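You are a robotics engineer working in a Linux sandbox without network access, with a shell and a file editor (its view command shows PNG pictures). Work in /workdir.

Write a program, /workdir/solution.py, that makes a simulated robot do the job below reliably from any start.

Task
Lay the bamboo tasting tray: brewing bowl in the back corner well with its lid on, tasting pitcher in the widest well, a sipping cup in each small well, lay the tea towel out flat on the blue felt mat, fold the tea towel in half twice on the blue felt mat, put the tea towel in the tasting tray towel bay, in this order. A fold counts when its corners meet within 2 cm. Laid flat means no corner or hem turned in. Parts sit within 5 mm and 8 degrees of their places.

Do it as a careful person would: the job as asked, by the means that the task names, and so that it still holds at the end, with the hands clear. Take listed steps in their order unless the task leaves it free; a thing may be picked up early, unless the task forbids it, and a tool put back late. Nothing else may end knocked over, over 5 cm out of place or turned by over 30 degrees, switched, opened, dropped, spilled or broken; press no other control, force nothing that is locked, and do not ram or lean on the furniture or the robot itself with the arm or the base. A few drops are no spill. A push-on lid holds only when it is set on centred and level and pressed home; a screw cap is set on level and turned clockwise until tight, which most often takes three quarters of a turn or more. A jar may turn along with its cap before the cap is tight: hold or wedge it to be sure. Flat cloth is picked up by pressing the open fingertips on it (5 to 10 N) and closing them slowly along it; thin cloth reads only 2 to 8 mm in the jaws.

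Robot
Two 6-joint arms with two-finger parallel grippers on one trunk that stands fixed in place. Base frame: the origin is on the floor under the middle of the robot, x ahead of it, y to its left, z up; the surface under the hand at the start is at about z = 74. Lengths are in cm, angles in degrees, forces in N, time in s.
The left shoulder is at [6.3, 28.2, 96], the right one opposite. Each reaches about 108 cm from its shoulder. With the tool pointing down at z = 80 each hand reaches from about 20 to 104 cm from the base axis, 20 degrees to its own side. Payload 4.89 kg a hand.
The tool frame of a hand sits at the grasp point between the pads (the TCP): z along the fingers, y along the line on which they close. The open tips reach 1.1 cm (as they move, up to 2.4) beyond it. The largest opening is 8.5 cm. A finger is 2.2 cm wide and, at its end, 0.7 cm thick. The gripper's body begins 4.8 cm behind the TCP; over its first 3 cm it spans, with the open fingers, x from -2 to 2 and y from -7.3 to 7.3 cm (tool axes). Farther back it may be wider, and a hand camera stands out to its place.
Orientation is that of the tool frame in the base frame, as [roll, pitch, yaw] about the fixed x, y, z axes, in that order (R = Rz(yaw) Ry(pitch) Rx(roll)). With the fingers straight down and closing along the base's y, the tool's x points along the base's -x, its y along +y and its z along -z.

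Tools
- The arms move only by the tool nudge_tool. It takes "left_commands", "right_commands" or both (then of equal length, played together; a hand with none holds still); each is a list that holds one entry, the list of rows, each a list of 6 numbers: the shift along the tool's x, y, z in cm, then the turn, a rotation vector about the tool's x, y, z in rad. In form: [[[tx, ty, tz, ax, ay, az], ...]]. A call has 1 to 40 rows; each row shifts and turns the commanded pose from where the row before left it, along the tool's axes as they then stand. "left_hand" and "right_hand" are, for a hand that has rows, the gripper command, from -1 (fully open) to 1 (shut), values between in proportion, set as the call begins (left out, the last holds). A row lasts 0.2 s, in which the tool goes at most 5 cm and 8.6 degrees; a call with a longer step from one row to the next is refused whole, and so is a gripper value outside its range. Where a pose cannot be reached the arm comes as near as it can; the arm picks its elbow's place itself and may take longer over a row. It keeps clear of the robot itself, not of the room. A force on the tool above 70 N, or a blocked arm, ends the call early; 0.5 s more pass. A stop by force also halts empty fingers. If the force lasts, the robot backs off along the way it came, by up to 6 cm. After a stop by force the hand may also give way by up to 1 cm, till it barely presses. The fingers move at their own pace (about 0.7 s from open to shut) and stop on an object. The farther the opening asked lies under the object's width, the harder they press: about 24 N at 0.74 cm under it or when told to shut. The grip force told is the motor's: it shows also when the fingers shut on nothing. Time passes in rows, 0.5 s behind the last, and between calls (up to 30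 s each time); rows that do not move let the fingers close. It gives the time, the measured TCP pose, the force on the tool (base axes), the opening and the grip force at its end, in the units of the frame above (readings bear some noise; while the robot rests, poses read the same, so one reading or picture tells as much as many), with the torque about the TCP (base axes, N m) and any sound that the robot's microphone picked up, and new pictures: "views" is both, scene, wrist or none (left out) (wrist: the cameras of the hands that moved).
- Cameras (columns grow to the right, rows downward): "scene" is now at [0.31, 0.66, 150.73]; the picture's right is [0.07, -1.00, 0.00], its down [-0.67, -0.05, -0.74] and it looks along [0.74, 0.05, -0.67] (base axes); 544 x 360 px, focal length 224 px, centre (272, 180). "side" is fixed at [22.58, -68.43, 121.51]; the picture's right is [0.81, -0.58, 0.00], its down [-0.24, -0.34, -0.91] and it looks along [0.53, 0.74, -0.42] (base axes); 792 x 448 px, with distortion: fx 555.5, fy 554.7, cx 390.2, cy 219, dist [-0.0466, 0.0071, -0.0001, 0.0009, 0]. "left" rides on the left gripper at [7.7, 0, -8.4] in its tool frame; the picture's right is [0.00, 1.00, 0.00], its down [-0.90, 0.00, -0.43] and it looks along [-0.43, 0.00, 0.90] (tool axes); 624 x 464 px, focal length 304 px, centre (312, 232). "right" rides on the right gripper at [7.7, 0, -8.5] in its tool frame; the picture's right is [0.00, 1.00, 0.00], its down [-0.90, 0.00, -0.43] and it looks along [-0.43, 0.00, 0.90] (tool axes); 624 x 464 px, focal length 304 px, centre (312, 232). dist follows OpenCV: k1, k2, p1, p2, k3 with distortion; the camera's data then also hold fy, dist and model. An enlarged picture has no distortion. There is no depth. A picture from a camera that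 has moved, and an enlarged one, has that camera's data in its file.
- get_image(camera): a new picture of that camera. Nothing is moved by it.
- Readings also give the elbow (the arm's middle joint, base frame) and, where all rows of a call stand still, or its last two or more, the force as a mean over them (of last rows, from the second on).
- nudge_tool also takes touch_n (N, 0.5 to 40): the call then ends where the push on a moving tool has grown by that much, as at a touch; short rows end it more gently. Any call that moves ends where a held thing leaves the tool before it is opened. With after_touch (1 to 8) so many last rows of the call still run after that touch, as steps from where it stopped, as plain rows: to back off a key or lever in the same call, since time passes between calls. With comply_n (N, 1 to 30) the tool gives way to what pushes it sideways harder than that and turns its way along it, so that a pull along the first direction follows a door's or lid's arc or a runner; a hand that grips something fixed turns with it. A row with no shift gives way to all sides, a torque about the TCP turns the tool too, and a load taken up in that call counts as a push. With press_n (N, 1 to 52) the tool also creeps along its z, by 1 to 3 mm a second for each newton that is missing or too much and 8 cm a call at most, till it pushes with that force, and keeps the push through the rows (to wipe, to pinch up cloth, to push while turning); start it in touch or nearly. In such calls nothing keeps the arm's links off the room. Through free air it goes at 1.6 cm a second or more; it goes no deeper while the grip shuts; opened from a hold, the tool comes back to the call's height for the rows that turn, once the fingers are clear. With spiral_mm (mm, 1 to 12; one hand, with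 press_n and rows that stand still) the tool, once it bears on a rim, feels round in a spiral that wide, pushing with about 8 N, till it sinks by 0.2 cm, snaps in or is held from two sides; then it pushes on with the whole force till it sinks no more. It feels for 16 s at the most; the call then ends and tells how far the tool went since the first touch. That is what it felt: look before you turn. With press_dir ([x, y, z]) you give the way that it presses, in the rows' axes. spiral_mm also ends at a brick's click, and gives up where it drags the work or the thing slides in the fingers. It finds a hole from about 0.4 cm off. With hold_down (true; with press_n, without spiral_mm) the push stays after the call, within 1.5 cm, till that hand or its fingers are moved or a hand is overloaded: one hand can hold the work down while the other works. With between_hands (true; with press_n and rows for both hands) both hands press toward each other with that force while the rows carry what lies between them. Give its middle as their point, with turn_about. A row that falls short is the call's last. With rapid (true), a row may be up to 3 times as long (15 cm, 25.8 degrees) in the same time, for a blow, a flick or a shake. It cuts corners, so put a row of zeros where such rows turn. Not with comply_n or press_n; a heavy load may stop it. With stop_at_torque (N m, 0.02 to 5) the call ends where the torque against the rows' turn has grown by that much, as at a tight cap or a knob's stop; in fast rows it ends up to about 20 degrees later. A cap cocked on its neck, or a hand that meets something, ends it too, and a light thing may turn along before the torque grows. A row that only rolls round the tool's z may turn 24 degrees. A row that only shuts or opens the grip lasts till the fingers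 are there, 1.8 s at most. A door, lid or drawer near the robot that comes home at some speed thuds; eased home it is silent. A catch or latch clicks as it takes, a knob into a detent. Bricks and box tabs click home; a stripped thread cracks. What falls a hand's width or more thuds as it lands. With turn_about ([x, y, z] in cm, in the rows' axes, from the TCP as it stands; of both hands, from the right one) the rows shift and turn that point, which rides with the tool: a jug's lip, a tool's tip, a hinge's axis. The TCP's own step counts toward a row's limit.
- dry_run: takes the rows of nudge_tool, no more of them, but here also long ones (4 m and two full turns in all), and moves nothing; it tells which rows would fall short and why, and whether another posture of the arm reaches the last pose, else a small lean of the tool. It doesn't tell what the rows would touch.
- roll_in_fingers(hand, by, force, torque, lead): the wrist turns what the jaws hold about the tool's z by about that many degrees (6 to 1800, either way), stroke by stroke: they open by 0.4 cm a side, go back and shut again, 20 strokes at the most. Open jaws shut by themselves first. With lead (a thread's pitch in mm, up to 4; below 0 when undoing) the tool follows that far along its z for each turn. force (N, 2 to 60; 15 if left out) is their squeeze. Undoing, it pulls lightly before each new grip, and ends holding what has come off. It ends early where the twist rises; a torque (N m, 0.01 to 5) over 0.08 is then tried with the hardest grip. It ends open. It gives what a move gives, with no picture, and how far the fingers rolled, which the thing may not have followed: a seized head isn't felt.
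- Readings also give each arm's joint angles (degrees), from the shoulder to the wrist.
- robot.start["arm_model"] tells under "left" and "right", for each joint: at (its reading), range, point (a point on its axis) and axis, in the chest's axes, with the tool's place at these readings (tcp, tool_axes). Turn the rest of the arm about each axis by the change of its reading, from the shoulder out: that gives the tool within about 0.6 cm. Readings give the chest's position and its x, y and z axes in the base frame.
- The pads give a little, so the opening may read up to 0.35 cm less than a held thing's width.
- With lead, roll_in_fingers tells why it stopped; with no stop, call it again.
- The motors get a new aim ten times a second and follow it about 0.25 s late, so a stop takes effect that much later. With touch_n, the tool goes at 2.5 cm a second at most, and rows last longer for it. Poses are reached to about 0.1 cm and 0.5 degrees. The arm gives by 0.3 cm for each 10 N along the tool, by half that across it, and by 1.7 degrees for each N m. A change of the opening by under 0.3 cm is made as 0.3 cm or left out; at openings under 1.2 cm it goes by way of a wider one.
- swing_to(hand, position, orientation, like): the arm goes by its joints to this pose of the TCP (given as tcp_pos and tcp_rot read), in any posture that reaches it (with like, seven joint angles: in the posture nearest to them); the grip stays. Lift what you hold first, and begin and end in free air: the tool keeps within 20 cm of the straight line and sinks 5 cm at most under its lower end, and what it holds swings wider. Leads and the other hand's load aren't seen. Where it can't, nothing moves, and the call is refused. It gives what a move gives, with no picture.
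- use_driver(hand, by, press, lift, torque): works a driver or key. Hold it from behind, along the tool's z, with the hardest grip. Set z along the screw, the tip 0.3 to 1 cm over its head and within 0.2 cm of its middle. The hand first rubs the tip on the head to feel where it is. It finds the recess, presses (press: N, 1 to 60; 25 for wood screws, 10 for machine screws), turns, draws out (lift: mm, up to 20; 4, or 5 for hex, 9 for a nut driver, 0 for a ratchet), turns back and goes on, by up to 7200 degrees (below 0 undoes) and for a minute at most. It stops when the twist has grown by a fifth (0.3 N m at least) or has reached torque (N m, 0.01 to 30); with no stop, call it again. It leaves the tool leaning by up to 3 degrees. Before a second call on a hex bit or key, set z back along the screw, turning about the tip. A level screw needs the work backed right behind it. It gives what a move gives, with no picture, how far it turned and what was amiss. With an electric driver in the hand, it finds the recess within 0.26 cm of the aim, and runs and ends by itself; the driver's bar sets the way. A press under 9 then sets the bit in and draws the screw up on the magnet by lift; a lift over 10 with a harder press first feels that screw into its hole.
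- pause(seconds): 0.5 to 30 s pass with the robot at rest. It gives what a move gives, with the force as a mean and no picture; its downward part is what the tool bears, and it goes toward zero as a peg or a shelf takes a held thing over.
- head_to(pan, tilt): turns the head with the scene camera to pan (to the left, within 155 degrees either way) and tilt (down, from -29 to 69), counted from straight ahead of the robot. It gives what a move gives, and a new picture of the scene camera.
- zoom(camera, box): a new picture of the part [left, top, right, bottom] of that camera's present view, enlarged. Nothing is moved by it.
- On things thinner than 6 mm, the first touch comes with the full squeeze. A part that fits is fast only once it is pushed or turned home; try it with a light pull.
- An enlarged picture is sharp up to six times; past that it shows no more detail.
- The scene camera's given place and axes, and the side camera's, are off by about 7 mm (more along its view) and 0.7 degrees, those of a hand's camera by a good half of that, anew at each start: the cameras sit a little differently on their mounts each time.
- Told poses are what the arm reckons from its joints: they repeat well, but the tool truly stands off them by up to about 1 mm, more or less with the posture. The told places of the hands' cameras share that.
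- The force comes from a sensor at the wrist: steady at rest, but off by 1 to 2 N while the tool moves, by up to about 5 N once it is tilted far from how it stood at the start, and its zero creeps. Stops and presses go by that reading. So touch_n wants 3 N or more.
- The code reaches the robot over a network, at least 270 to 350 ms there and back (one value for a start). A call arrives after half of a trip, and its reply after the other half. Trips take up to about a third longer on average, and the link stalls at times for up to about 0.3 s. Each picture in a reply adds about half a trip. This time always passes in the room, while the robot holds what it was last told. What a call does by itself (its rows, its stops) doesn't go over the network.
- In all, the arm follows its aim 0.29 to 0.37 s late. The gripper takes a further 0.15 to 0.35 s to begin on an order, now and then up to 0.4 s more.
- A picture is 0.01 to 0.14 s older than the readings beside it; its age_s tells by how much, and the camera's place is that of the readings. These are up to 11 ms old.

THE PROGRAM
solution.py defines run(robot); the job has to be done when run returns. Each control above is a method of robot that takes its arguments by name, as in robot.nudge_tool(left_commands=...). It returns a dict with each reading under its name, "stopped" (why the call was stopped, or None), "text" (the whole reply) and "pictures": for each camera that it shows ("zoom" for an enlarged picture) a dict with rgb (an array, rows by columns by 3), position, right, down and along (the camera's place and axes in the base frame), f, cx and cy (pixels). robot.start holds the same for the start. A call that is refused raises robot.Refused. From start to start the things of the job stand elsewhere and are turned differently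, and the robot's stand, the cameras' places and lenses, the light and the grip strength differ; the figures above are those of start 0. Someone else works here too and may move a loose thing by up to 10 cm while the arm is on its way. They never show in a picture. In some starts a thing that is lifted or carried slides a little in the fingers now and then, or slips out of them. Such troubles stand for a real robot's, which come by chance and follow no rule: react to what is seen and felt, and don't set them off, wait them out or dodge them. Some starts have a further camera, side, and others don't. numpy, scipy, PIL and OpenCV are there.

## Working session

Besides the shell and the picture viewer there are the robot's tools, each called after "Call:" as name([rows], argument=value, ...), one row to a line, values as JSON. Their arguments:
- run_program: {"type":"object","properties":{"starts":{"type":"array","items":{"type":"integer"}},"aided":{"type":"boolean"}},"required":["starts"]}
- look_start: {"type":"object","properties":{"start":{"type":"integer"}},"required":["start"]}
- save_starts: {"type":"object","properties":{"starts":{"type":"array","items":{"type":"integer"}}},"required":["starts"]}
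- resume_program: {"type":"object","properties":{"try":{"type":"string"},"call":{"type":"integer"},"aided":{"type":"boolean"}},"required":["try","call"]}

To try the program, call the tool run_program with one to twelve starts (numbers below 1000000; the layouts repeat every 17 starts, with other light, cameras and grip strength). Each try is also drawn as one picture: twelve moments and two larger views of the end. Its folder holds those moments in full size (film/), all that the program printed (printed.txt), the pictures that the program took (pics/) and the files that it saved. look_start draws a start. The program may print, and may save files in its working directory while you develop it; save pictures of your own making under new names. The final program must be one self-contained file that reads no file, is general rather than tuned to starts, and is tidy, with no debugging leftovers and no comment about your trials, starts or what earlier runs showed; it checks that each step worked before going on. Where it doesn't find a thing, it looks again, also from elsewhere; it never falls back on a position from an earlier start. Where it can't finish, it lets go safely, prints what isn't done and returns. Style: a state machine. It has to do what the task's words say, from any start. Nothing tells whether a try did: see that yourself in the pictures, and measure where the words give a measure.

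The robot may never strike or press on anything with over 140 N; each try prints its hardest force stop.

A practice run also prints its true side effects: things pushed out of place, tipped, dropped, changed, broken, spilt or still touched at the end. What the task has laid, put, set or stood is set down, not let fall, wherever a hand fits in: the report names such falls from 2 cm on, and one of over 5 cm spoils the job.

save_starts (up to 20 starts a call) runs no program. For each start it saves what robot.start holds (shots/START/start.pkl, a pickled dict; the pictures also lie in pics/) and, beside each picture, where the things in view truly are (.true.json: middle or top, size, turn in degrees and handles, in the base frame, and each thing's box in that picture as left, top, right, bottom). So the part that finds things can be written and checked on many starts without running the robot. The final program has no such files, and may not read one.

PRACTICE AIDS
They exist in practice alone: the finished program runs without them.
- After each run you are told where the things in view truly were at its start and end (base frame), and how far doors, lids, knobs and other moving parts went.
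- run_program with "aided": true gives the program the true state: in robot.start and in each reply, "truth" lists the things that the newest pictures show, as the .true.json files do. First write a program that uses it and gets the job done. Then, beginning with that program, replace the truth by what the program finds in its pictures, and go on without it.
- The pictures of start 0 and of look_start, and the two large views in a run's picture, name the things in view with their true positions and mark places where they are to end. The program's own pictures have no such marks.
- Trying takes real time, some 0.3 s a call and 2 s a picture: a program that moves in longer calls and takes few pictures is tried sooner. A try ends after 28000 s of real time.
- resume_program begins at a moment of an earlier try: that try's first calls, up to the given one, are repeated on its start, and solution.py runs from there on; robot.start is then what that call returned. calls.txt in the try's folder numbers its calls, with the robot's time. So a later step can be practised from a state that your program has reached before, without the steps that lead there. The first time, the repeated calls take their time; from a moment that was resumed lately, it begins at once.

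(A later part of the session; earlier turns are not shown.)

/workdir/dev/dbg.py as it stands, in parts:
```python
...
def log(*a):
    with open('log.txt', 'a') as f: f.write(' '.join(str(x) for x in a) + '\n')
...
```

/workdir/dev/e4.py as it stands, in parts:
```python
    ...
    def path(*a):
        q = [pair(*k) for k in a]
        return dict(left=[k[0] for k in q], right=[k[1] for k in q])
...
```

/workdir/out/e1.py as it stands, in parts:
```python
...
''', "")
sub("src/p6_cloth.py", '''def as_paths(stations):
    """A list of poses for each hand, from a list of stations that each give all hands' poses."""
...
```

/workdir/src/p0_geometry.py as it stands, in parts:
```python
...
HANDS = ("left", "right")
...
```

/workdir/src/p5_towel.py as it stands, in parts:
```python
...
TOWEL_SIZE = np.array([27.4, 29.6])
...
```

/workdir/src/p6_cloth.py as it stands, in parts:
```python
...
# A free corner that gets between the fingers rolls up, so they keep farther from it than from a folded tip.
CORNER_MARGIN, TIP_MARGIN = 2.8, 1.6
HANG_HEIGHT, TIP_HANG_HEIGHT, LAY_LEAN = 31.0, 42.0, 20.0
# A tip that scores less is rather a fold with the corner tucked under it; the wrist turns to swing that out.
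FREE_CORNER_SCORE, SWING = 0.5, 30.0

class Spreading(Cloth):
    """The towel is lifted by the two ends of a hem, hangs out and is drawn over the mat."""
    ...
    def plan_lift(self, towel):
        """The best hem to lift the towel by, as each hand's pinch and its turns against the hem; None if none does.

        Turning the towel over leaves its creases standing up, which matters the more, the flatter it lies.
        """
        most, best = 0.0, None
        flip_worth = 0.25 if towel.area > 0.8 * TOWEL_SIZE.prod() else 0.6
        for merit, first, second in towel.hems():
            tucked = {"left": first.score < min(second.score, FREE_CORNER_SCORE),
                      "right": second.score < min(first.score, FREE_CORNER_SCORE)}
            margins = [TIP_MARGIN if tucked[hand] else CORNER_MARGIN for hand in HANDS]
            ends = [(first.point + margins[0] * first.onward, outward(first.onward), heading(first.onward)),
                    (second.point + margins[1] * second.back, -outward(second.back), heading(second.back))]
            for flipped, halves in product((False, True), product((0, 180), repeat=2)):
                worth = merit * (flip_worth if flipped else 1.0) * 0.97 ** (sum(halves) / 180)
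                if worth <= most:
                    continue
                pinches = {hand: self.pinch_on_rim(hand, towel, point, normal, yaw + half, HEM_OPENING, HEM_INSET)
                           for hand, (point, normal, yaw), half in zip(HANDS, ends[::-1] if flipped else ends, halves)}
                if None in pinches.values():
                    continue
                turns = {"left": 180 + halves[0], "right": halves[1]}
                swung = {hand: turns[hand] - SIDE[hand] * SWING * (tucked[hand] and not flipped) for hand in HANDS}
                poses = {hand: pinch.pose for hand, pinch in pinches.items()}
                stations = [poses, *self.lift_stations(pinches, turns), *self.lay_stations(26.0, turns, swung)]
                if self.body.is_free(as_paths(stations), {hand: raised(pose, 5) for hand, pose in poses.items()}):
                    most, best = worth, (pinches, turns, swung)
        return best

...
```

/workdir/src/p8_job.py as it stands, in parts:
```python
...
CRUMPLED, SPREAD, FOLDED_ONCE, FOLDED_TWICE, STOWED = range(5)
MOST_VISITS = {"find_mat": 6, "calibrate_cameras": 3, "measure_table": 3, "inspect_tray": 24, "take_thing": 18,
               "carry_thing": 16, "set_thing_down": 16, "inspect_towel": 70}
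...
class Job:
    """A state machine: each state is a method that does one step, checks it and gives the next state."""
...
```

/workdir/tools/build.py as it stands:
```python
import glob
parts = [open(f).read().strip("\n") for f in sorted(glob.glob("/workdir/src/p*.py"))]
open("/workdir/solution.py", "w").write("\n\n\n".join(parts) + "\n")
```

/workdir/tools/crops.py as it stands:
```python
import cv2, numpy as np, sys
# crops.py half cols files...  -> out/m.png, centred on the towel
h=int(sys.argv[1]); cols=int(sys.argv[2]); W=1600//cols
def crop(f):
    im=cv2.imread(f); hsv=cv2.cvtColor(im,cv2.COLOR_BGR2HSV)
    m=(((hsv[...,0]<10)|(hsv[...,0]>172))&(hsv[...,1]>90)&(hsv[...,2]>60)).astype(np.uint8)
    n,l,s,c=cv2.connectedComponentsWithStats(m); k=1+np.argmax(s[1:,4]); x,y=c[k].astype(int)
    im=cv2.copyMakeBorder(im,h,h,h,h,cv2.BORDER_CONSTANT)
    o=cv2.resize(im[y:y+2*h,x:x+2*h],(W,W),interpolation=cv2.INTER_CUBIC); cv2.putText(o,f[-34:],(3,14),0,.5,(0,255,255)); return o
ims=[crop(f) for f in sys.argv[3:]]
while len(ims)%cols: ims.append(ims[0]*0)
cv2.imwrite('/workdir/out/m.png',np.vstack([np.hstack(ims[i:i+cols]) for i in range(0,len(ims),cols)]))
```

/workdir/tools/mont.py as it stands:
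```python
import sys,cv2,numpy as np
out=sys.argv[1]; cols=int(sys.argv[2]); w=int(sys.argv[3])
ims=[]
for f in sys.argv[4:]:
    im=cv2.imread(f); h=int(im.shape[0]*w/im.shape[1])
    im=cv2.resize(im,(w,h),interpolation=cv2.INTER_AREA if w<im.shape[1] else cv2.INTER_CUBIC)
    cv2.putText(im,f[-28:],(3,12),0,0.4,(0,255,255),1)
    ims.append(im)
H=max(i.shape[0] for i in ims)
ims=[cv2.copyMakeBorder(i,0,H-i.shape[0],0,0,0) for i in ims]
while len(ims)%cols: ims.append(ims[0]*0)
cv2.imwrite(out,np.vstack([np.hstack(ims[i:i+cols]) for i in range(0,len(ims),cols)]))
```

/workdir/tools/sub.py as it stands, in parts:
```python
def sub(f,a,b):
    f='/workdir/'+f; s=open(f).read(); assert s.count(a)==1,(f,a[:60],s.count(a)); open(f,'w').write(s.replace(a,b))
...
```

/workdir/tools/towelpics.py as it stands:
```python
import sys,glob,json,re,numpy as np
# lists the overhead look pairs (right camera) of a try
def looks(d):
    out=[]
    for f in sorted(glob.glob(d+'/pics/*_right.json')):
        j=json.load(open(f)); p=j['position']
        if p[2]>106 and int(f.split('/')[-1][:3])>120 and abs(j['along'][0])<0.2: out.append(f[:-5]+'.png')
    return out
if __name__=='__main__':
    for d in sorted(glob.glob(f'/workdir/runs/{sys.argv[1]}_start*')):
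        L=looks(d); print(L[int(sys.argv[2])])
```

View /workdir/out/m.png

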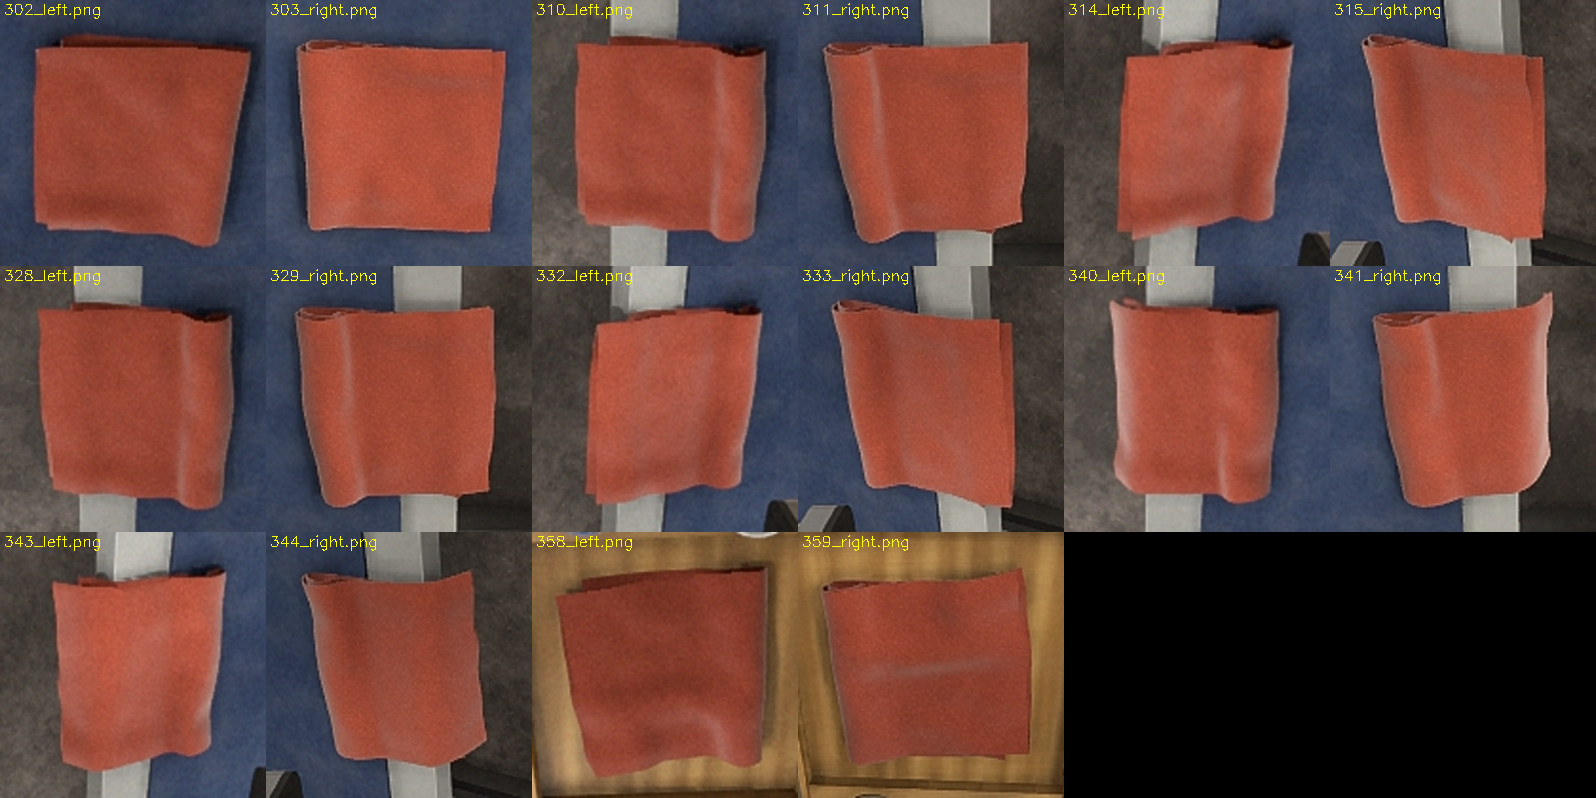

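```bash
cd /workdir
cat > out/e3.py <<'EOF'
import sys
sys.path.insert(0, "tools")
from sub import sub, between
sub("src/p6_cloth.py", '''CORNER_MARGIN, TIP_MARGIN = 2.8, 1.6
''', '''CORNER_MARGIN, TIP_MARGIN = 2.8, 1.6
# On a towel that already lies open, they also keep clear of the creases that the last lift has left.
OPEN_MARGIN = 4.5
''')
sub("src/p6_cloth.py", '''        flip_worth = 0.25 if towel.area > 0.8 * TOWEL_SIZE.prod() else 0.6
''', '''        flip_worth, margin = (0.25, OPEN_MARGIN) if towel.area > 0.8 * TOWEL_SIZE.prod() else (0.6, CORNER_MARGIN)
''')
sub("src/p6_cloth.py", "margins = [TIP_MARGIN if tucked[hand] else CORNER_MARGIN for hand in HANDS]", "margins = [TIP_MARGIN if tucked[hand] else margin for hand in HANDS]")
EOF
python out/e3.py && cat > dev/x.py <<'EOF'
SKIP_TRAY=True
MOST_VISITS.update(spread_towel=3)
def variant(v,j):
    global OPEN_MARGIN
    OPEN_MARGIN=(4.0,5.0)[v%2]; log('VARIANT',OPEN_MARGIN)
    jd=Job.judge
    def judge(s,t):
        st,step=jd(s,t)
        if t.area>600: log('NOTE','d%.2f'%t.dent)
        if st==SPREAD and s.visits['spread_towel']==1: return CRUMPLED,s.spread_towel
        return st,step
    Job.judge=judge
    sp=Spreading.spread
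    def spread(s,t,P,turns,swung):
        log('NOTE','p'+''.join('(%.0f,%.0f)'%tuple(p.point) for p in P.values())+('s' if turns!=swung else '')); return sp(s,t,P,turns,swung)
    Spreading.spread=spread
EOF
tools/exp.sh dev/h.py dev/x.py
```

```text
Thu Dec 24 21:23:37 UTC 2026
```

Call:
run_program(starts=[0,1,2,3,4,5,6,7,8,9,10,11], aided=true)

```text
start 0: the program ran to its end; ended at 379 s after 173 calls; force stops 0; side effects: none; picture: runs/047_start0/film.png
truly, at the start (base frame, cm): bamboo tasting tray middle [73.7, 30.3, 75.1], turned -91.0 degrees; brewing bowl middle [91.9, 48.8, 76.4], turned -7.0 degrees; tasting pitcher middle [90.9, 25.2, 76.4], turned -3.0 degrees; sipping cup middle [91.5, 16.2, 75.4], turned 2.0 degrees; sipping cup middle [104.1, 18.1, 75.4], turned -13.0 degrees; brewing bowl lid middle [96.8, 34.3, 75.3], turned 4.0 degrees; tea towel middle [77.4, -31.9, 75.4], its own corners [[80.0, -33.5, 74.1], [85.5, -37.3, 74.1], [72.6, -39.1, 74.1], [66.9, -22.2, 74.7]], 37% lying open; blue felt mat top [81.0, -5.5, 74.4], turned -90.0 degrees; tasting tray towel bay top [73.6, 23.5, 74.6], turned -91.0 degrees; bamboo size sign middle [74.0, -56.0, 80.9], turned -85.0 degrees
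truly, at the end (base frame, cm): bamboo tasting tray middle [73.5, 30.2, 75.1], turned -92.0 degrees; brewing bowl middle [91.9, 48.8, 76.4], turned -7.0 degrees; tasting pitcher middle [90.9, 25.2, 76.4], turned -3.0 degrees; sipping cup middle [91.5, 16.2, 75.4], turned 2.0 degrees; sipping cup middle [104.1, 18.1, 75.4], turned -13.0 degrees; brewing bowl lid middle [96.8, 34.3, 75.3], turned 4.0 degrees; tea towel middle [73.3, 23.6, 75.0], its own corners [[65.7, 17.9, 75.3], [65.4, 18.1, 75.1], [65.7, 17.5, 75.1], [66.2, 17.5, 74.9]], 26% lying open; blue felt mat top [81.0, -5.5, 74.4], turned -90.0 degrees; tasting tray towel bay top [73.2, 23.4, 74.6], turned -92.0 degrees

start 1: the program ran to its end; ended at 407 s after 177 calls; force stops 0; side effects: none; picture: runs/047_start1/film.png
truly, at the start (base frame, cm): bamboo tasting tray middle [72.2, 36.6, 75.1], turned -86.0 degrees; brewing bowl middle [93.8, 48.5, 76.4], turned 17.0 degrees; tasting pitcher middle [94.2, 27.5, 76.4], turned -7.0 degrees; sipping cup middle [89.0, 16.7, 75.4], turned 9.0 degrees; sipping cup middle [104.8, 15.4, 75.4], turned -21.0 degrees; brewing bowl lid middle [96.0, 35.7, 75.3], turned 3.0 degrees; tea towel middle [77.4, -31.9, 75.4], its own corners [[80.0, -33.5, 74.1], [85.5, -37.3, 74.1], [72.6, -39.1, 74.1], [66.9, -22.2, 74.7]], 37% lying open; blue felt mat top [81.0, -5.5, 74.4], turned -90.0 degrees; tasting tray towel bay top [72.7, 29.8, 74.6], turned -86.0 degrees; bamboo size sign middle [74.0, -56.0, 80.9], turned -85.0 degrees; folded green t-shirt middle [74.3, -55.7, 77.1], turned -89.0 degrees; folded green t-shirt middle [75.4, -56.4, 75.0], turned -91.0 degrees
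truly, at the end (base frame, cm): bamboo tasting tray middle [72.0, 36.6, 75.1], turned -86.0 degrees; brewing bowl middle [93.8, 48.5, 76.4], turned 17.0 degrees; tasting pitcher middle [94.2, 27.5, 76.4], turned -7.0 degrees; sipping cup middle [89.0, 16.7, 75.4], turned 9.0 degrees; sipping cup middle [104.8, 15.4, 75.4], turned -21.0 degrees; brewing bowl lid middle [96.0, 35.7, 75.3], turned 3.0 degrees; tea towel middle [72.5, 29.9, 75.0], its own corners [[66.0, 23.1, 74.8], [66.4, 23.1, 74.7], [65.6, 23.6, 75.7], [65.2, 23.4, 75.2]], 25% lying open; blue felt mat top [81.0, -5.5, 74.4], turned -90.0 degrees; tasting tray towel bay top [72.5, 29.8, 74.6], turned -86.0 degrees

start 2: the program ran to its end; ended at 393 s after 184 calls; force stops 0; side effects: none; picture: runs/047_start2/film.png
truly, at the start (base frame, cm): bamboo tasting tray middle [74.0, 32.7, 75.1], turned -86.0 degrees; brewing bowl middle [93.2, 45.3, 76.4], turned 11.0 degrees; tasting pitcher middle [94.6, 27.7, 76.4], turned -10.0 degrees; sipping cup middle [90.8, 19.5, 75.4], turned -14.0 degrees; sipping cup middle [101.0, 17.4, 75.4], turned 21.0 degrees; brewing bowl lid middle [96.8, 35.9, 75.3], turned 2.0 degrees; tea towel middle [77.4, -31.9, 75.4], its own corners [[80.0, -33.5, 74.1], [85.5, -37.3, 74.1], [72.6, -39.1, 74.1], [66.9, -22.2, 74.7]], 37% lying open; blue felt mat top [81.0, -5.5, 74.4], turned -90.0 degrees; tasting tray towel bay top [74.4, 25.9, 74.6], turned -86.0 degrees
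truly, at the end (base frame, cm): bamboo tasting tray middle [73.8, 32.6, 75.1], turned -86.0 degrees; brewing bowl middle [93.2, 45.3, 76.4], turned 11.0 degrees; tasting pitcher middle [94.6, 27.7, 76.4], turned -10.0 degrees; sipping cup middle [90.8, 19.5, 75.4], turned -14.0 degrees; sipping cup middle [101.0, 17.4, 75.4], turned 21.0 degrees; brewing bowl lid middle [96.8, 35.9, 75.3], turned 2.0 degrees; tea towel middle [74.3, 25.9, 75.0], its own corners [[67.5, 19.2, 75.2], [67.5, 19.3, 75.1], [67.2, 19.5, 75.0], [67.6, 19.2, 74.7]], 26% lying open; blue felt mat top [81.0, -5.5, 74.4], turned -90.0 degrees; tasting tray towel bay top [74.3, 25.8, 74.6], turned -86.0 degrees

start 3: the program ran to its end; ended at 420 s after 189 calls; force stops 0; side effects: none; picture: runs/047_start3/film.png
truly, at the start (base frame, cm): bamboo tasting tray middle [72.8, 36.4, 75.1], turned -96.0 degrees; brewing bowl middle [94.2, 49.5, 76.4], turned -22.0 degrees; tasting pitcher middle [92.6, 27.2, 76.4], turned -4.0 degrees; sipping cup middle [91.0, 15.9, 75.4], turned 3.0 degrees; sipping cup middle [103.6, 7.7, 75.4], turned -34.0 degrees; brewing bowl lid middle [95.3, 38.0, 75.3], turned -14.0 degrees; tea towel middle [77.4, -31.9, 75.4], its own corners [[80.0, -33.5, 74.1], [85.5, -37.3, 74.1], [72.6, -39.1, 74.1], [66.9, -22.2, 74.7]], 37% lying open; blue felt mat top [81.0, -5.5, 74.4], turned -90.0 degrees; tasting tray towel bay top [72.1, 29.6, 74.6], turned -96.0 degrees; bamboo size sign middle [74.0, -56.0, 80.9], turned -85.0 degrees; folded green t-shirt middle [74.3, -55.7, 77.1], turned -89.0 degrees; folded green t-shirt middle [75.4, -56.4, 75.0], turned -91.0 degrees
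truly, at the end (base frame, cm): bamboo tasting tray middle [72.8, 36.4, 75.1], turned -96.0 degrees; brewing bowl middle [94.2, 49.5, 76.4], turned -22.0 degrees; tasting pitcher middle [92.6, 27.2, 76.4], turned -4.0 degrees; sipping cup middle [91.0, 15.9, 75.4], turned 3.0 degrees; sipping cup middle [103.6, 7.7, 75.4], turned -34.0 degrees; brewing bowl lid middle [95.3, 38.0, 75.3], turned -14.0 degrees; tea towel middle [72.2, 29.6, 75.0], its own corners [[64.4, 24.0, 74.9], [64.7, 23.9, 74.7], [64.7, 24.2, 75.1], [64.2, 24.4, 75.1]], 26% lying open; blue felt mat top [81.0, -5.5, 74.4], turned -90.0 degrees; tasting tray towel bay top [72.1, 29.6, 74.6], turned -96.0 degrees

start 4: the program ran to its end; ended at 393 s after 176 calls; force stops 0; side effects: none; picture: runs/047_start4/film.png
truly, at the start (base frame, cm): bamboo tasting tray middle [71.6, 35.5, 75.1], turned -88.0 degrees; brewing bowl middle [101.4, 36.8, 76.4], turned -3.0 degrees; tasting pitcher middle [87.8, 26.3, 76.4], turned 12.0 degrees; sipping cup middle [91.0, 16.3, 75.4], turned 5.0 degrees; sipping cup middle [96.4, 24.9, 75.4], turned -22.0 degrees; brewing bowl lid middle [91.4, 40.0, 75.3], turned 3.0 degrees; tea towel middle [77.4, -31.9, 75.4], its own corners [[80.0, -33.5, 74.1], [85.5, -37.3, 74.1], [72.6, -39.1, 74.1], [66.9, -22.2, 74.7]], 37% lying open; blue felt mat top [81.0, -5.5, 74.4], turned -90.0 degrees; tasting tray towel bay top [71.8, 28.7, 74.6], turned -88.0 degrees; bamboo size sign middle [74.0, -56.0, 80.9], turned -85.0 degrees; folded green t-shirt middle [74.3, -55.7, 77.1], turned -89.0 degrees; folded green t-shirt middle [75.4, -56.4, 75.0], turned -91.0 degrees
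truly, at the end (base frame, cm): bamboo tasting tray middle [71.5, 35.5, 75.1], turned -88.0 degrees; brewing bowl middle [101.4, 36.8, 76.4], turned -3.0 degrees; tasting pitcher middle [87.8, 26.3, 76.4], turned 12.0 degrees; sipping cup middle [91.0, 16.3, 75.4], turned 5.0 degrees; sipping cup middle [96.4, 24.9, 75.4], turned -22.0 degrees; brewing bowl lid middle [91.4, 40.0, 75.3], turned 3.0 degrees; tea towel middle [71.9, 29.6, 75.0], its own corners [[65.5, 22.4, 75.3], [65.1, 22.6, 75.0], [65.4, 23.0, 74.9], [65.8, 22.8, 74.7]], 26% lying open; blue felt mat top [81.0, -5.5, 74.4], turned -90.0 degrees; tasting tray towel bay top [71.7, 28.7, 74.6], turned -88.0 degrees

start 5: the program ran to its end; ended at 408 s after 186 calls; force stops 0; side effects: none; picture: runs/047_start5/film.png
truly, at the start (base frame, cm): bamboo tasting tray middle [73.3, 36.4, 75.1], turned -94.0 degrees; brewing bowl middle [97.3, 47.7, 76.4], turned 16.0 degrees; tasting pitcher middle [94.0, 28.0, 76.4], turned 0.0 degrees; sipping cup middle [91.6, 17.1, 75.4], turned 4.0 degrees; sipping cup middle [100.4, 19.0, 75.4], turned 5.0 degrees; brewing bowl lid middle [97.5, 35.9, 75.3], turned 3.0 degrees; tea towel middle [77.4, -31.9, 75.4], its own corners [[80.0, -33.5, 74.1], [85.5, -37.3, 74.1], [72.6, -39.1, 74.1], [66.9, -22.2, 74.7]], 37% lying open; blue felt mat top [81.0, -5.5, 74.4], turned -90.0 degrees; tasting tray towel bay top [72.8, 29.6, 74.6], turned -94.0 degrees
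truly, at the end (base frame, cm): bamboo tasting tray middle [73.0, 36.3, 75.1], turned -95.0 degrees; brewing bowl middle [97.3, 47.7, 76.4], turned 16.0 degrees; tasting pitcher middle [94.0, 28.0, 76.4], turned 0.0 degrees; sipping cup middle [91.6, 17.1, 75.4], turned 4.0 degrees; sipping cup middle [100.4, 19.0, 75.4], turned 5.0 degrees; brewing bowl lid middle [97.5, 35.9, 75.3], turned 3.0 degrees; tea towel middle [72.5, 30.0, 75.1], its own corners [[65.0, 24.2, 75.3], [64.6, 24.5, 75.2], [64.5, 24.6, 74.9], [66.8, 25.7, 74.9]], 25% lying open; blue felt mat top [81.0, -5.5, 74.4], turned -90.0 degrees; tasting tray towel bay top [72.4, 29.5, 74.6], turned -95.0 degrees

start 6: the program ran to its end; ended at 343 s after 164 calls; force stops 0; side effects: none; picture: runs/047_start6/film.png
truly, at the start (base frame, cm): bamboo tasting tray middle [72.8, 34.3, 75.1], turned -91.0 degrees; brewing bowl middle [97.0, 44.5, 76.4], turned -24.0 degrees; tasting pitcher middle [93.6, 26.7, 76.4], turned 4.0 degrees; sipping cup middle [89.1, 18.6, 75.4], turned -23.0 degrees; sipping cup middle [103.5, 18.4, 75.4], turned -5.0 degrees; brewing bowl lid middle [95.8, 35.2, 75.3], turned 4.0 degrees; tea towel middle [77.4, -31.9, 75.4], its own corners [[80.0, -33.5, 74.1], [85.5, -37.3, 74.1], [72.6, -39.1, 74.1], [66.9, -22.2, 74.7]], 37% lying open; blue felt mat top [81.0, -5.5, 74.4], turned -90.0 degrees; tasting tray towel bay top [72.6, 27.5, 74.6], turned -91.0 degrees; bamboo size sign middle [74.0, -56.0, 80.9], turned -85.0 degrees; folded green t-shirt middle [74.3, -55.7, 77.1], turned -89.0 degrees
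truly, at the end (base frame, cm): bamboo tasting tray middle [72.8, 34.3, 75.1], turned -91.0 degrees; brewing bowl middle [97.0, 44.5, 76.4], turned -24.0 degrees; tasting pitcher middle [93.6, 26.7, 76.4], turned 4.0 degrees; sipping cup middle [89.1, 18.6, 75.4], turned -23.0 degrees; sipping cup middle [103.5, 18.4, 75.4], turned -5.0 degrees; brewing bowl lid middle [95.8, 35.2, 75.3], turned 4.0 degrees; tea towel middle [72.9, 28.2, 75.1], its own corners [[66.2, 21.1, 75.4], [66.9, 21.4, 75.3], [66.7, 21.3, 74.9], [67.3, 21.1, 75.9]], 25% lying open; blue felt mat top [81.0, -5.5, 74.4], turned -90.0 degrees; tasting tray towel bay top [72.6, 27.5, 74.6], turned -91.0 degrees

start 7: the program ran to its end; ended at 401 s after 187 calls; force stops 0; side effects: none; picture: runs/047_start7/film.png
truly, at the start (base frame, cm): bamboo tasting tray middle [74.0, 35.4, 75.1], turned -88.0 degrees; brewing bowl middle [92.3, 44.0, 76.4], turned 4.0 degrees; tasting pitcher middle [91.5, 27.5, 76.4], turned -6.0 degrees; sipping cup middle [90.3, 15.4, 75.4], turned -2.0 degrees; sipping cup middle [104.9, 16.1, 75.4], turned 22.0 degrees; brewing bowl lid middle [94.0, 35.7, 75.3], turned -6.0 degrees; tea towel middle [77.4, -31.9, 75.4], its own corners [[80.0, -33.5, 74.1], [85.5, -37.3, 74.1], [72.6, -39.1, 74.1], [66.9, -22.2, 74.7]], 37% lying open; blue felt mat top [81.0, -5.5, 74.4], turned -90.0 degrees; tasting tray towel bay top [74.2, 28.6, 74.6], turned -88.0 degrees
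truly, at the end (base frame, cm): bamboo tasting tray middle [73.9, 35.3, 75.1], turned -89.0 degrees; brewing bowl middle [92.3, 44.0, 76.4], turned 4.0 degrees; tasting pitcher middle [91.5, 27.5, 76.4], turned -6.0 degrees; sipping cup middle [90.3, 15.4, 75.4], turned -2.0 degrees; sipping cup middle [104.9, 16.1, 75.4], turned 22.0 degrees; brewing bowl lid middle [94.0, 35.7, 75.3], turned -6.0 degrees; tea towel middle [74.4, 28.9, 75.0], its own corners [[67.7, 22.4, 75.3], [67.2, 22.4, 75.1], [67.5, 22.2, 75.0], [67.8, 22.1, 74.9]], 26% lying open; blue felt mat top [81.0, -5.5, 74.4], turned -90.0 degrees; tasting tray towel bay top [74.0, 28.5, 74.6], turned -89.0 degrees

start 8: the program ran to its end; ended at 375 s after 175 calls; force stops 0; side effects: none; picture: runs/047_start8/film.png
truly, at the start (base frame, cm): bamboo tasting tray middle [74.0, 32.0, 75.1], turned -90.0 degrees; brewing bowl middle [96.0, 47.1, 76.4], turned -3.0 degrees; tasting pitcher middle [91.9, 27.1, 76.4], turned -2.0 degrees; sipping cup middle [91.3, 14.8, 75.4], turned -3.0 degrees; sipping cup middle [100.4, 12.9, 75.4], turned 26.0 degrees; brewing bowl lid middle [92.5, 35.7, 75.3], turned 27.0 degrees; tea towel middle [77.4, -31.9, 75.4], its own corners [[80.0, -33.5, 74.1], [85.5, -37.3, 74.1], [72.6, -39.1, 74.1], [66.9, -22.2, 74.7]], 37% lying open; blue felt mat top [81.0, -5.5, 74.4], turned -90.0 degrees; tasting tray towel bay top [74.0, 25.2, 74.6], turned -90.0 degrees; bamboo size sign middle [74.0, -56.0, 80.9], turned -85.0 degrees; folded green t-shirt middle [74.3, -55.7, 77.1], turned -89.0 degrees; folded green t-shirt middle [75.4, -56.4, 75.0], turned -91.0 degrees
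truly, at the end (base frame, cm): bamboo tasting tray middle [74.0, 32.0, 75.1], turned -90.0 degrees; brewing bowl middle [96.0, 47.1, 76.4], turned -3.0 degrees; tasting pitcher middle [91.9, 27.1, 76.4], turned -2.0 degrees; sipping cup middle [91.3, 14.8, 75.4], turned -3.0 degrees; sipping cup middle [100.4, 12.9, 75.4], turned 26.0 degrees; brewing bowl lid middle [92.5, 35.7, 75.3], turned 27.0 degrees; tea towel middle [73.9, 25.5, 75.0], its own corners [[67.1, 18.8, 75.1], [66.7, 19.1, 75.1], [66.7, 19.6, 74.9], [67.1, 19.2, 74.7]], 26% lying open; blue felt mat top [81.0, -5.5, 74.4], turned -90.0 degrees; tasting tray towel bay top [74.0, 25.2, 74.6], turned -90.0 degrees

start 9: the program ran to its end; ended at 396 s after 184 calls; force stops 0; side effects: none; picture: runs/047_start9/film.png
truly, at the start (base frame, cm): bamboo tasting tray middle [74.6, 33.8, 75.1], turned -89.0 degrees; brewing bowl middle [97.5, 47.7, 76.4], turned -1.0 degrees; tasting pitcher middle [94.3, 27.3, 76.4], turned -4.0 degrees; sipping cup middle [91.3, 14.4, 75.4], turned -11.0 degrees; sipping cup middle [101.4, 19.7, 75.4], turned -2.0 degrees; brewing bowl lid middle [91.2, 39.7, 75.3], turned 1.0 degrees; tea towel middle [77.4, -31.9, 75.4], its own corners [[80.0, -33.5, 74.1], [85.5, -37.3, 74.1], [72.6, -39.1, 74.1], [66.9, -22.2, 74.7]], 37% lying open; blue felt mat top [81.0, -5.5, 74.4], turned -90.0 degrees; tasting tray towel bay top [74.7, 27.0, 74.6], turned -89.0 degrees
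truly, at the end (base frame, cm): bamboo tasting tray middle [74.5, 33.8, 75.1], turned -89.0 degrees; brewing bowl middle [97.5, 47.7, 76.4], turned -1.0 degrees; tasting pitcher middle [94.3, 27.3, 76.4], turned -4.0 degrees; sipping cup middle [91.3, 14.4, 75.4], turned -11.0 degrees; sipping cup middle [101.4, 19.7, 75.4], turned -2.0 degrees; brewing bowl lid middle [91.2, 39.7, 75.3], turned 1.0 degrees; tea towel middle [74.8, 27.5, 75.1], its own corners [[68.6, 20.5, 74.8], [68.7, 20.7, 74.7], [68.2, 20.8, 75.2], [67.7, 20.9, 75.1]], 25% lying open; blue felt mat top [81.0, -5.5, 74.4], turned -90.0 degrees; tasting tray towel bay top [74.7, 27.0, 74.6], turned -89.0 degrees

start 10: the program ran to its end; ended at 384 s after 173 calls; force stops 0; side effects: none; picture: runs/047_start10/film.png
truly, at the start (base frame, cm): bamboo tasting tray middle [72.3, 32.0, 75.1], turned -94.0 degrees; brewing bowl middle [94.5, 45.7, 76.4], turned 5.0 degrees; tasting pitcher middle [90.5, 24.4, 76.4], turned -9.0 degrees; sipping cup middle [89.6, 16.9, 75.4], turned -2.0 degrees; sipping cup middle [99.0, 15.8, 75.4], turned 11.0 degrees; brewing bowl lid middle [96.7, 35.4, 75.3], turned -15.0 degrees; tea towel middle [77.4, -31.9, 75.4], its own corners [[80.0, -33.5, 74.1], [85.5, -37.3, 74.1], [72.6, -39.1, 74.1], [66.9, -22.2, 74.7]], 37% lying open; blue felt mat top [81.0, -5.5, 74.4], turned -90.0 degrees; tasting tray towel bay top [71.8, 25.2, 74.6], turned -94.0 degrees
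truly, at the end (base frame, cm): bamboo tasting tray middle [72.3, 32.0, 75.1], turned -94.0 degrees; brewing bowl middle [94.5, 45.7, 76.4], turned 5.0 degrees; tasting pitcher middle [90.5, 24.4, 76.4], turned -9.0 degrees; sipping cup middle [89.6, 16.9, 75.4], turned -2.0 degrees; sipping cup middle [99.0, 15.8, 75.4], turned 11.0 degrees; brewing bowl lid middle [96.7, 35.4, 75.3], turned -15.0 degrees; tea towel middle [71.9, 25.1, 75.0], its own corners [[64.2, 19.2, 75.2], [64.0, 19.6, 75.0], [64.1, 20.0, 74.8], [65.0, 19.4, 74.7]], 26% lying open; blue felt mat top [81.0, -5.5, 74.4], turned -90.0 degrees; tasting tray towel bay top [71.8, 25.2, 74.6], turned -94.0 degrees

start 11: the program ran to its end; ended at 378 s after 175 calls; force stops 0; side effects: none; picture: runs/047_start11/film.png
truly, at the start (base frame, cm): bamboo tasting tray middle [73.4, 36.6, 75.1], turned -89.0 degrees; brewing bowl middle [98.4, 43.9, 76.4], turned 2.0 degrees; tasting pitcher middle [94.1, 27.2, 76.4], turned -5.0 degrees; sipping cup middle [90.1, 15.4, 75.4], turned -16.0 degrees; sipping cup middle [102.1, 9.8, 75.4], turned -13.0 degrees; brewing bowl lid middle [90.5, 35.5, 75.3], turned 1.0 degrees; tea towel middle [77.4, -31.9, 75.4], its own corners [[80.0, -33.5, 74.1], [85.5, -37.3, 74.1], [72.6, -39.1, 74.1], [66.9, -22.2, 74.7]], 37% lying open; blue felt mat top [81.0, -5.5, 74.4], turned -90.0 degrees; tasting tray towel bay top [73.6, 29.8, 74.6], turned -89.0 degrees; bamboo size sign middle [74.0, -56.0, 80.9], turned -85.0 degrees; folded green t-shirt middle [74.3, -55.7, 77.1], turned -89.0 degrees; folded green t-shirt middle [75.4, -56.4, 75.0], turned -91.0 degrees
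truly, at the end (base frame, cm): bamboo tasting tray middle [73.4, 36.6, 75.1], turned -89.0 degrees; brewing bowl middle [98.4, 43.9, 76.4], turned 2.0 degrees; tasting pitcher middle [94.1, 27.2, 76.4], turned -5.0 degrees; sipping cup middle [90.1, 15.4, 75.4], turned -16.0 degrees; sipping cup middle [102.1, 9.8, 75.4], turned -13.0 degrees; brewing bowl lid middle [90.5, 35.5, 75.3], turned 1.0 degrees; tea towel middle [73.7, 30.2, 75.0], its own corners [[67.4, 23.3, 75.0], [67.3, 23.4, 74.9], [67.1, 23.4, 74.7], [68.3, 23.1, 75.3]], 26% lying open; blue felt mat top [81.0, -5.5, 74.4], turned -90.0 degrees; tasting tray towel bay top [73.6, 29.8, 74.6], turned -89.0 degrees
```

```bash
cd /workdir && python tools/build.py; python tools/s.py 047 | cut -c1-420; python tools/mont.py out/m.png 4 400 $(for d in $(ls -d runs/047_start* | sort -V); do ls $d/v_*fold_once.png | head -1; done)
```

```text
0: V4.0 p(67,-25)(73,-41)s d1.00 spread(785 z6.0) p(89,8)(65,5)s d0.75 fold_o(801 z5.3) slide_(30.2x13.5 .97 g0.8) o3.1,3.0 fold_a(29.7x13.7 .98 g0.8) c[0.29,0.29] push_s(15.5x13.9 .98 g1.5) o2.5,3.4 stow_s(14.8x14.3 .96 g1.4) c[0.41,0.43] inspec(15.3x13.9 .97 g1.0) <Done.>
1: V5.0 p(68,-25)(73,-41)s d0.63 spread(791 z5.5) p(67,-19)(90,-18)s d0.42 fold_o(771 z5.8) slide_(30.1x13.3 .97 g0.6) o3.3,2.7 fold_a(29.8x13.4 .98 g0.8) c[0.24,0.29] push_s(15.3x13.7 .99 g1.4) o2.9,3.2 stow_s(14.6x14.1 .96 g1.6) c[0.41,0.43] inspec(15.4x13.6 .96 g1.4) <Done.>
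2: V4.0 p(67,-25)(73,-41)s d0.54 spread(802 z5.4) p(89,8)(68,6) d0.70 fold_o(779 z5.7) slide_(30.1x13.4 .96 g0.8) o2.9,2.8 fold_a(30.1x13.5 .96 g0.7) c[0.23,0.23] push_s(15.4x13.7 .99 g0.9) o1.9,3.0 push_s(14.9x13.9 .97 g1.1) o2.8,3.4 stow_s(14.5x14.0 .95 g1.0) c[0.39,0.39] inspec(15.3x13.6 .98 g0.6) <Done.>
3: V5.0 p(67,-25)(72,-41)s d0.49 spread(805 z5.3) p(67,-19)(90,-18)s d0.89 fold_o(798 z5.6) slide_(30.5x13.3 .98 g0.7) o2.8,2.6 fold_a(30.2x13.6 .97 g0.4) c[0.24,0.24] push_s(15.5x13.8 .98 g1.1) o2.1,2.6 push_s(14.8x13.9 .98 g1.1) o3.1,3.5 stow_s(14.5x14.1 .95 g1.1) c[0.39,0.45] inspec(15.2x13.6 .97 g0.8) <Done.>
4: V4.0 p(68,-25)(72,-41)s d0.68 spread(796 z5.6) p(89,8)(68,6) d0.74 fold_o(781 z5.7) slide_(30.0x13.5 .98 g0.7) o3.0,3.1 fold_a(29.8x13.7 .96 g0.8) c[0.28,0.28] push_s(15.5x14.0 .98 g1.1) o2.9,2.5 stow_s(14.9x14.0 .97 g1.1) c[0.4,0.4] inspec(15.4x13.9 .97 g0.8) <Done.>
5: V5.0 p(68,-25)(73,-41)s d0.51 spread(796 z5.4) p(88,8)(66,6)s d0.81 fold_o(776 z5.7) slide_(30.2x13.7 .96 g1.1) o3.2,3.1 fold_a(29.8x13.7 .97 g1.0) c[0.29,0.24] push_s(15.5x13.9 .97 g2.8) o-0.7,0.8 push_s(15.0x13.9 .90 g3.0) o2.9,3.2 stow_s(14.3x14.0 .89 g2.9) c[0.4,0.45] inspec(15.1x13.8 .97 g2.5) <Done.>
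6: V4.0 p(67,-25)(72,-41)s d0.75 spread(790 z5.9) p(67,-19)(91,-18)s <spread_towel: the arm fell short> d0.78 fold_o(790 z5.9) slide_(28.0x14.7 .98 g0.7) o3.3,3.1 fold_a(28.0x14.8 .94 g1.8) c[0.24,0.24] push_s(14.2x14.7 .98 g1.2) o3.2,3.3 stow_s(13.3x14.9 .97 g1.1) c[0.41,0.41] inspec(13.9x14.6 .98 g1.2) <Done.>
7: V5.0 p(67,-25)(73,-41)s d0.54 spread(795 z5.6) p(88,8)(66,5)s d0.61 fold_o(782 z5.7) slide_(30.1x13.3 .98 g0.6) o3.3,3.0 fold_a(29.6x13.6 .97 g0.3) c[0.23,0.29] push_s(15.5x13.7 .99 g1.0) o1.1,2.2 push_s(15.1x13.9 .95 g1.3) o3.5,3.9 stow_s(14.3x14.0 .93 g1.1) c[0.43,0.43] inspec(15.2x13.6 .98 g0.7) <Done.>
8: V4.0 p(67,-25)(73,-41)s d0.49 spread(807 z5.3) p(89,8)(68,6) d0.43 fold_o(786 z5.6) slide_(29.9x13.4 .97 g0.7) o2.9,2.9 fold_a(29.9x13.6 .98 g0.7) c[0.29,0.29] push_s(15.5x13.9 .99 g0.8) o2.8,2.5 stow_s(14.8x14.1 .97 g0.9) c[0.4,0.43] inspec(15.5x13.8 .97 g0.9) <Done.>
9: V5.0 p(67,-25)(72,-41)s d0.95 spread(802 z5.7) p(67,-19)(90,-18)s d0.86 fold_o(793 z5.7) slide_(30.2x13.6 .96 g0.8) o2.9,2.8 fold_a(29.9x13.4 .98 g0.3) c[0.23,0.23] push_s(15.5x13.9 .98 g1.3) o1.8,1.9 push_s(15.0x13.9 .98 g1.3) o3.2,3.3 stow_s(14.6x14.1 .96 g1.4) c[0.39,0.39] inspec(14.9x13.9 .97 g1.1) <Done.>
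10: V4.0 p(67,-25)(73,-41)s d0.60 spread(799 z5.2) p(89,7)(66,6)s d0.48 fold_o(788 z5.7) slide_(30.2x13.6 .97 g0.6) o3.2,2.7 fold_a(30.0x13.6 .98 g0.6) c[0.25,0.25] push_s(15.5x13.8 .98 g2.0) o3.3,3.8 stow_s(14.8x14.1 .94 g1.9) c[0.4,0.4] inspec(15.6x13.6 .97 g1.1) <Done.>
11: V5.0 p(67,-25)(72,-41)s d0.51 spread(800 z5.5) p(65,1)(66,-15) d0.67 fold_o(791 z5.7) slide_(27.9x14.7 .98 g0.7) o3.5,3.3 fold_a(27.4x14.9 .95 g1.5) c[0.23,0.27] push_s(14.1x14.8 .99 g0.9) o4.1,4.0 stow_s(12.5x14.8 .91 g1.3) c[0.39,0.43] inspec(14.2x14.5 .98 g1.4) <Done.>
```

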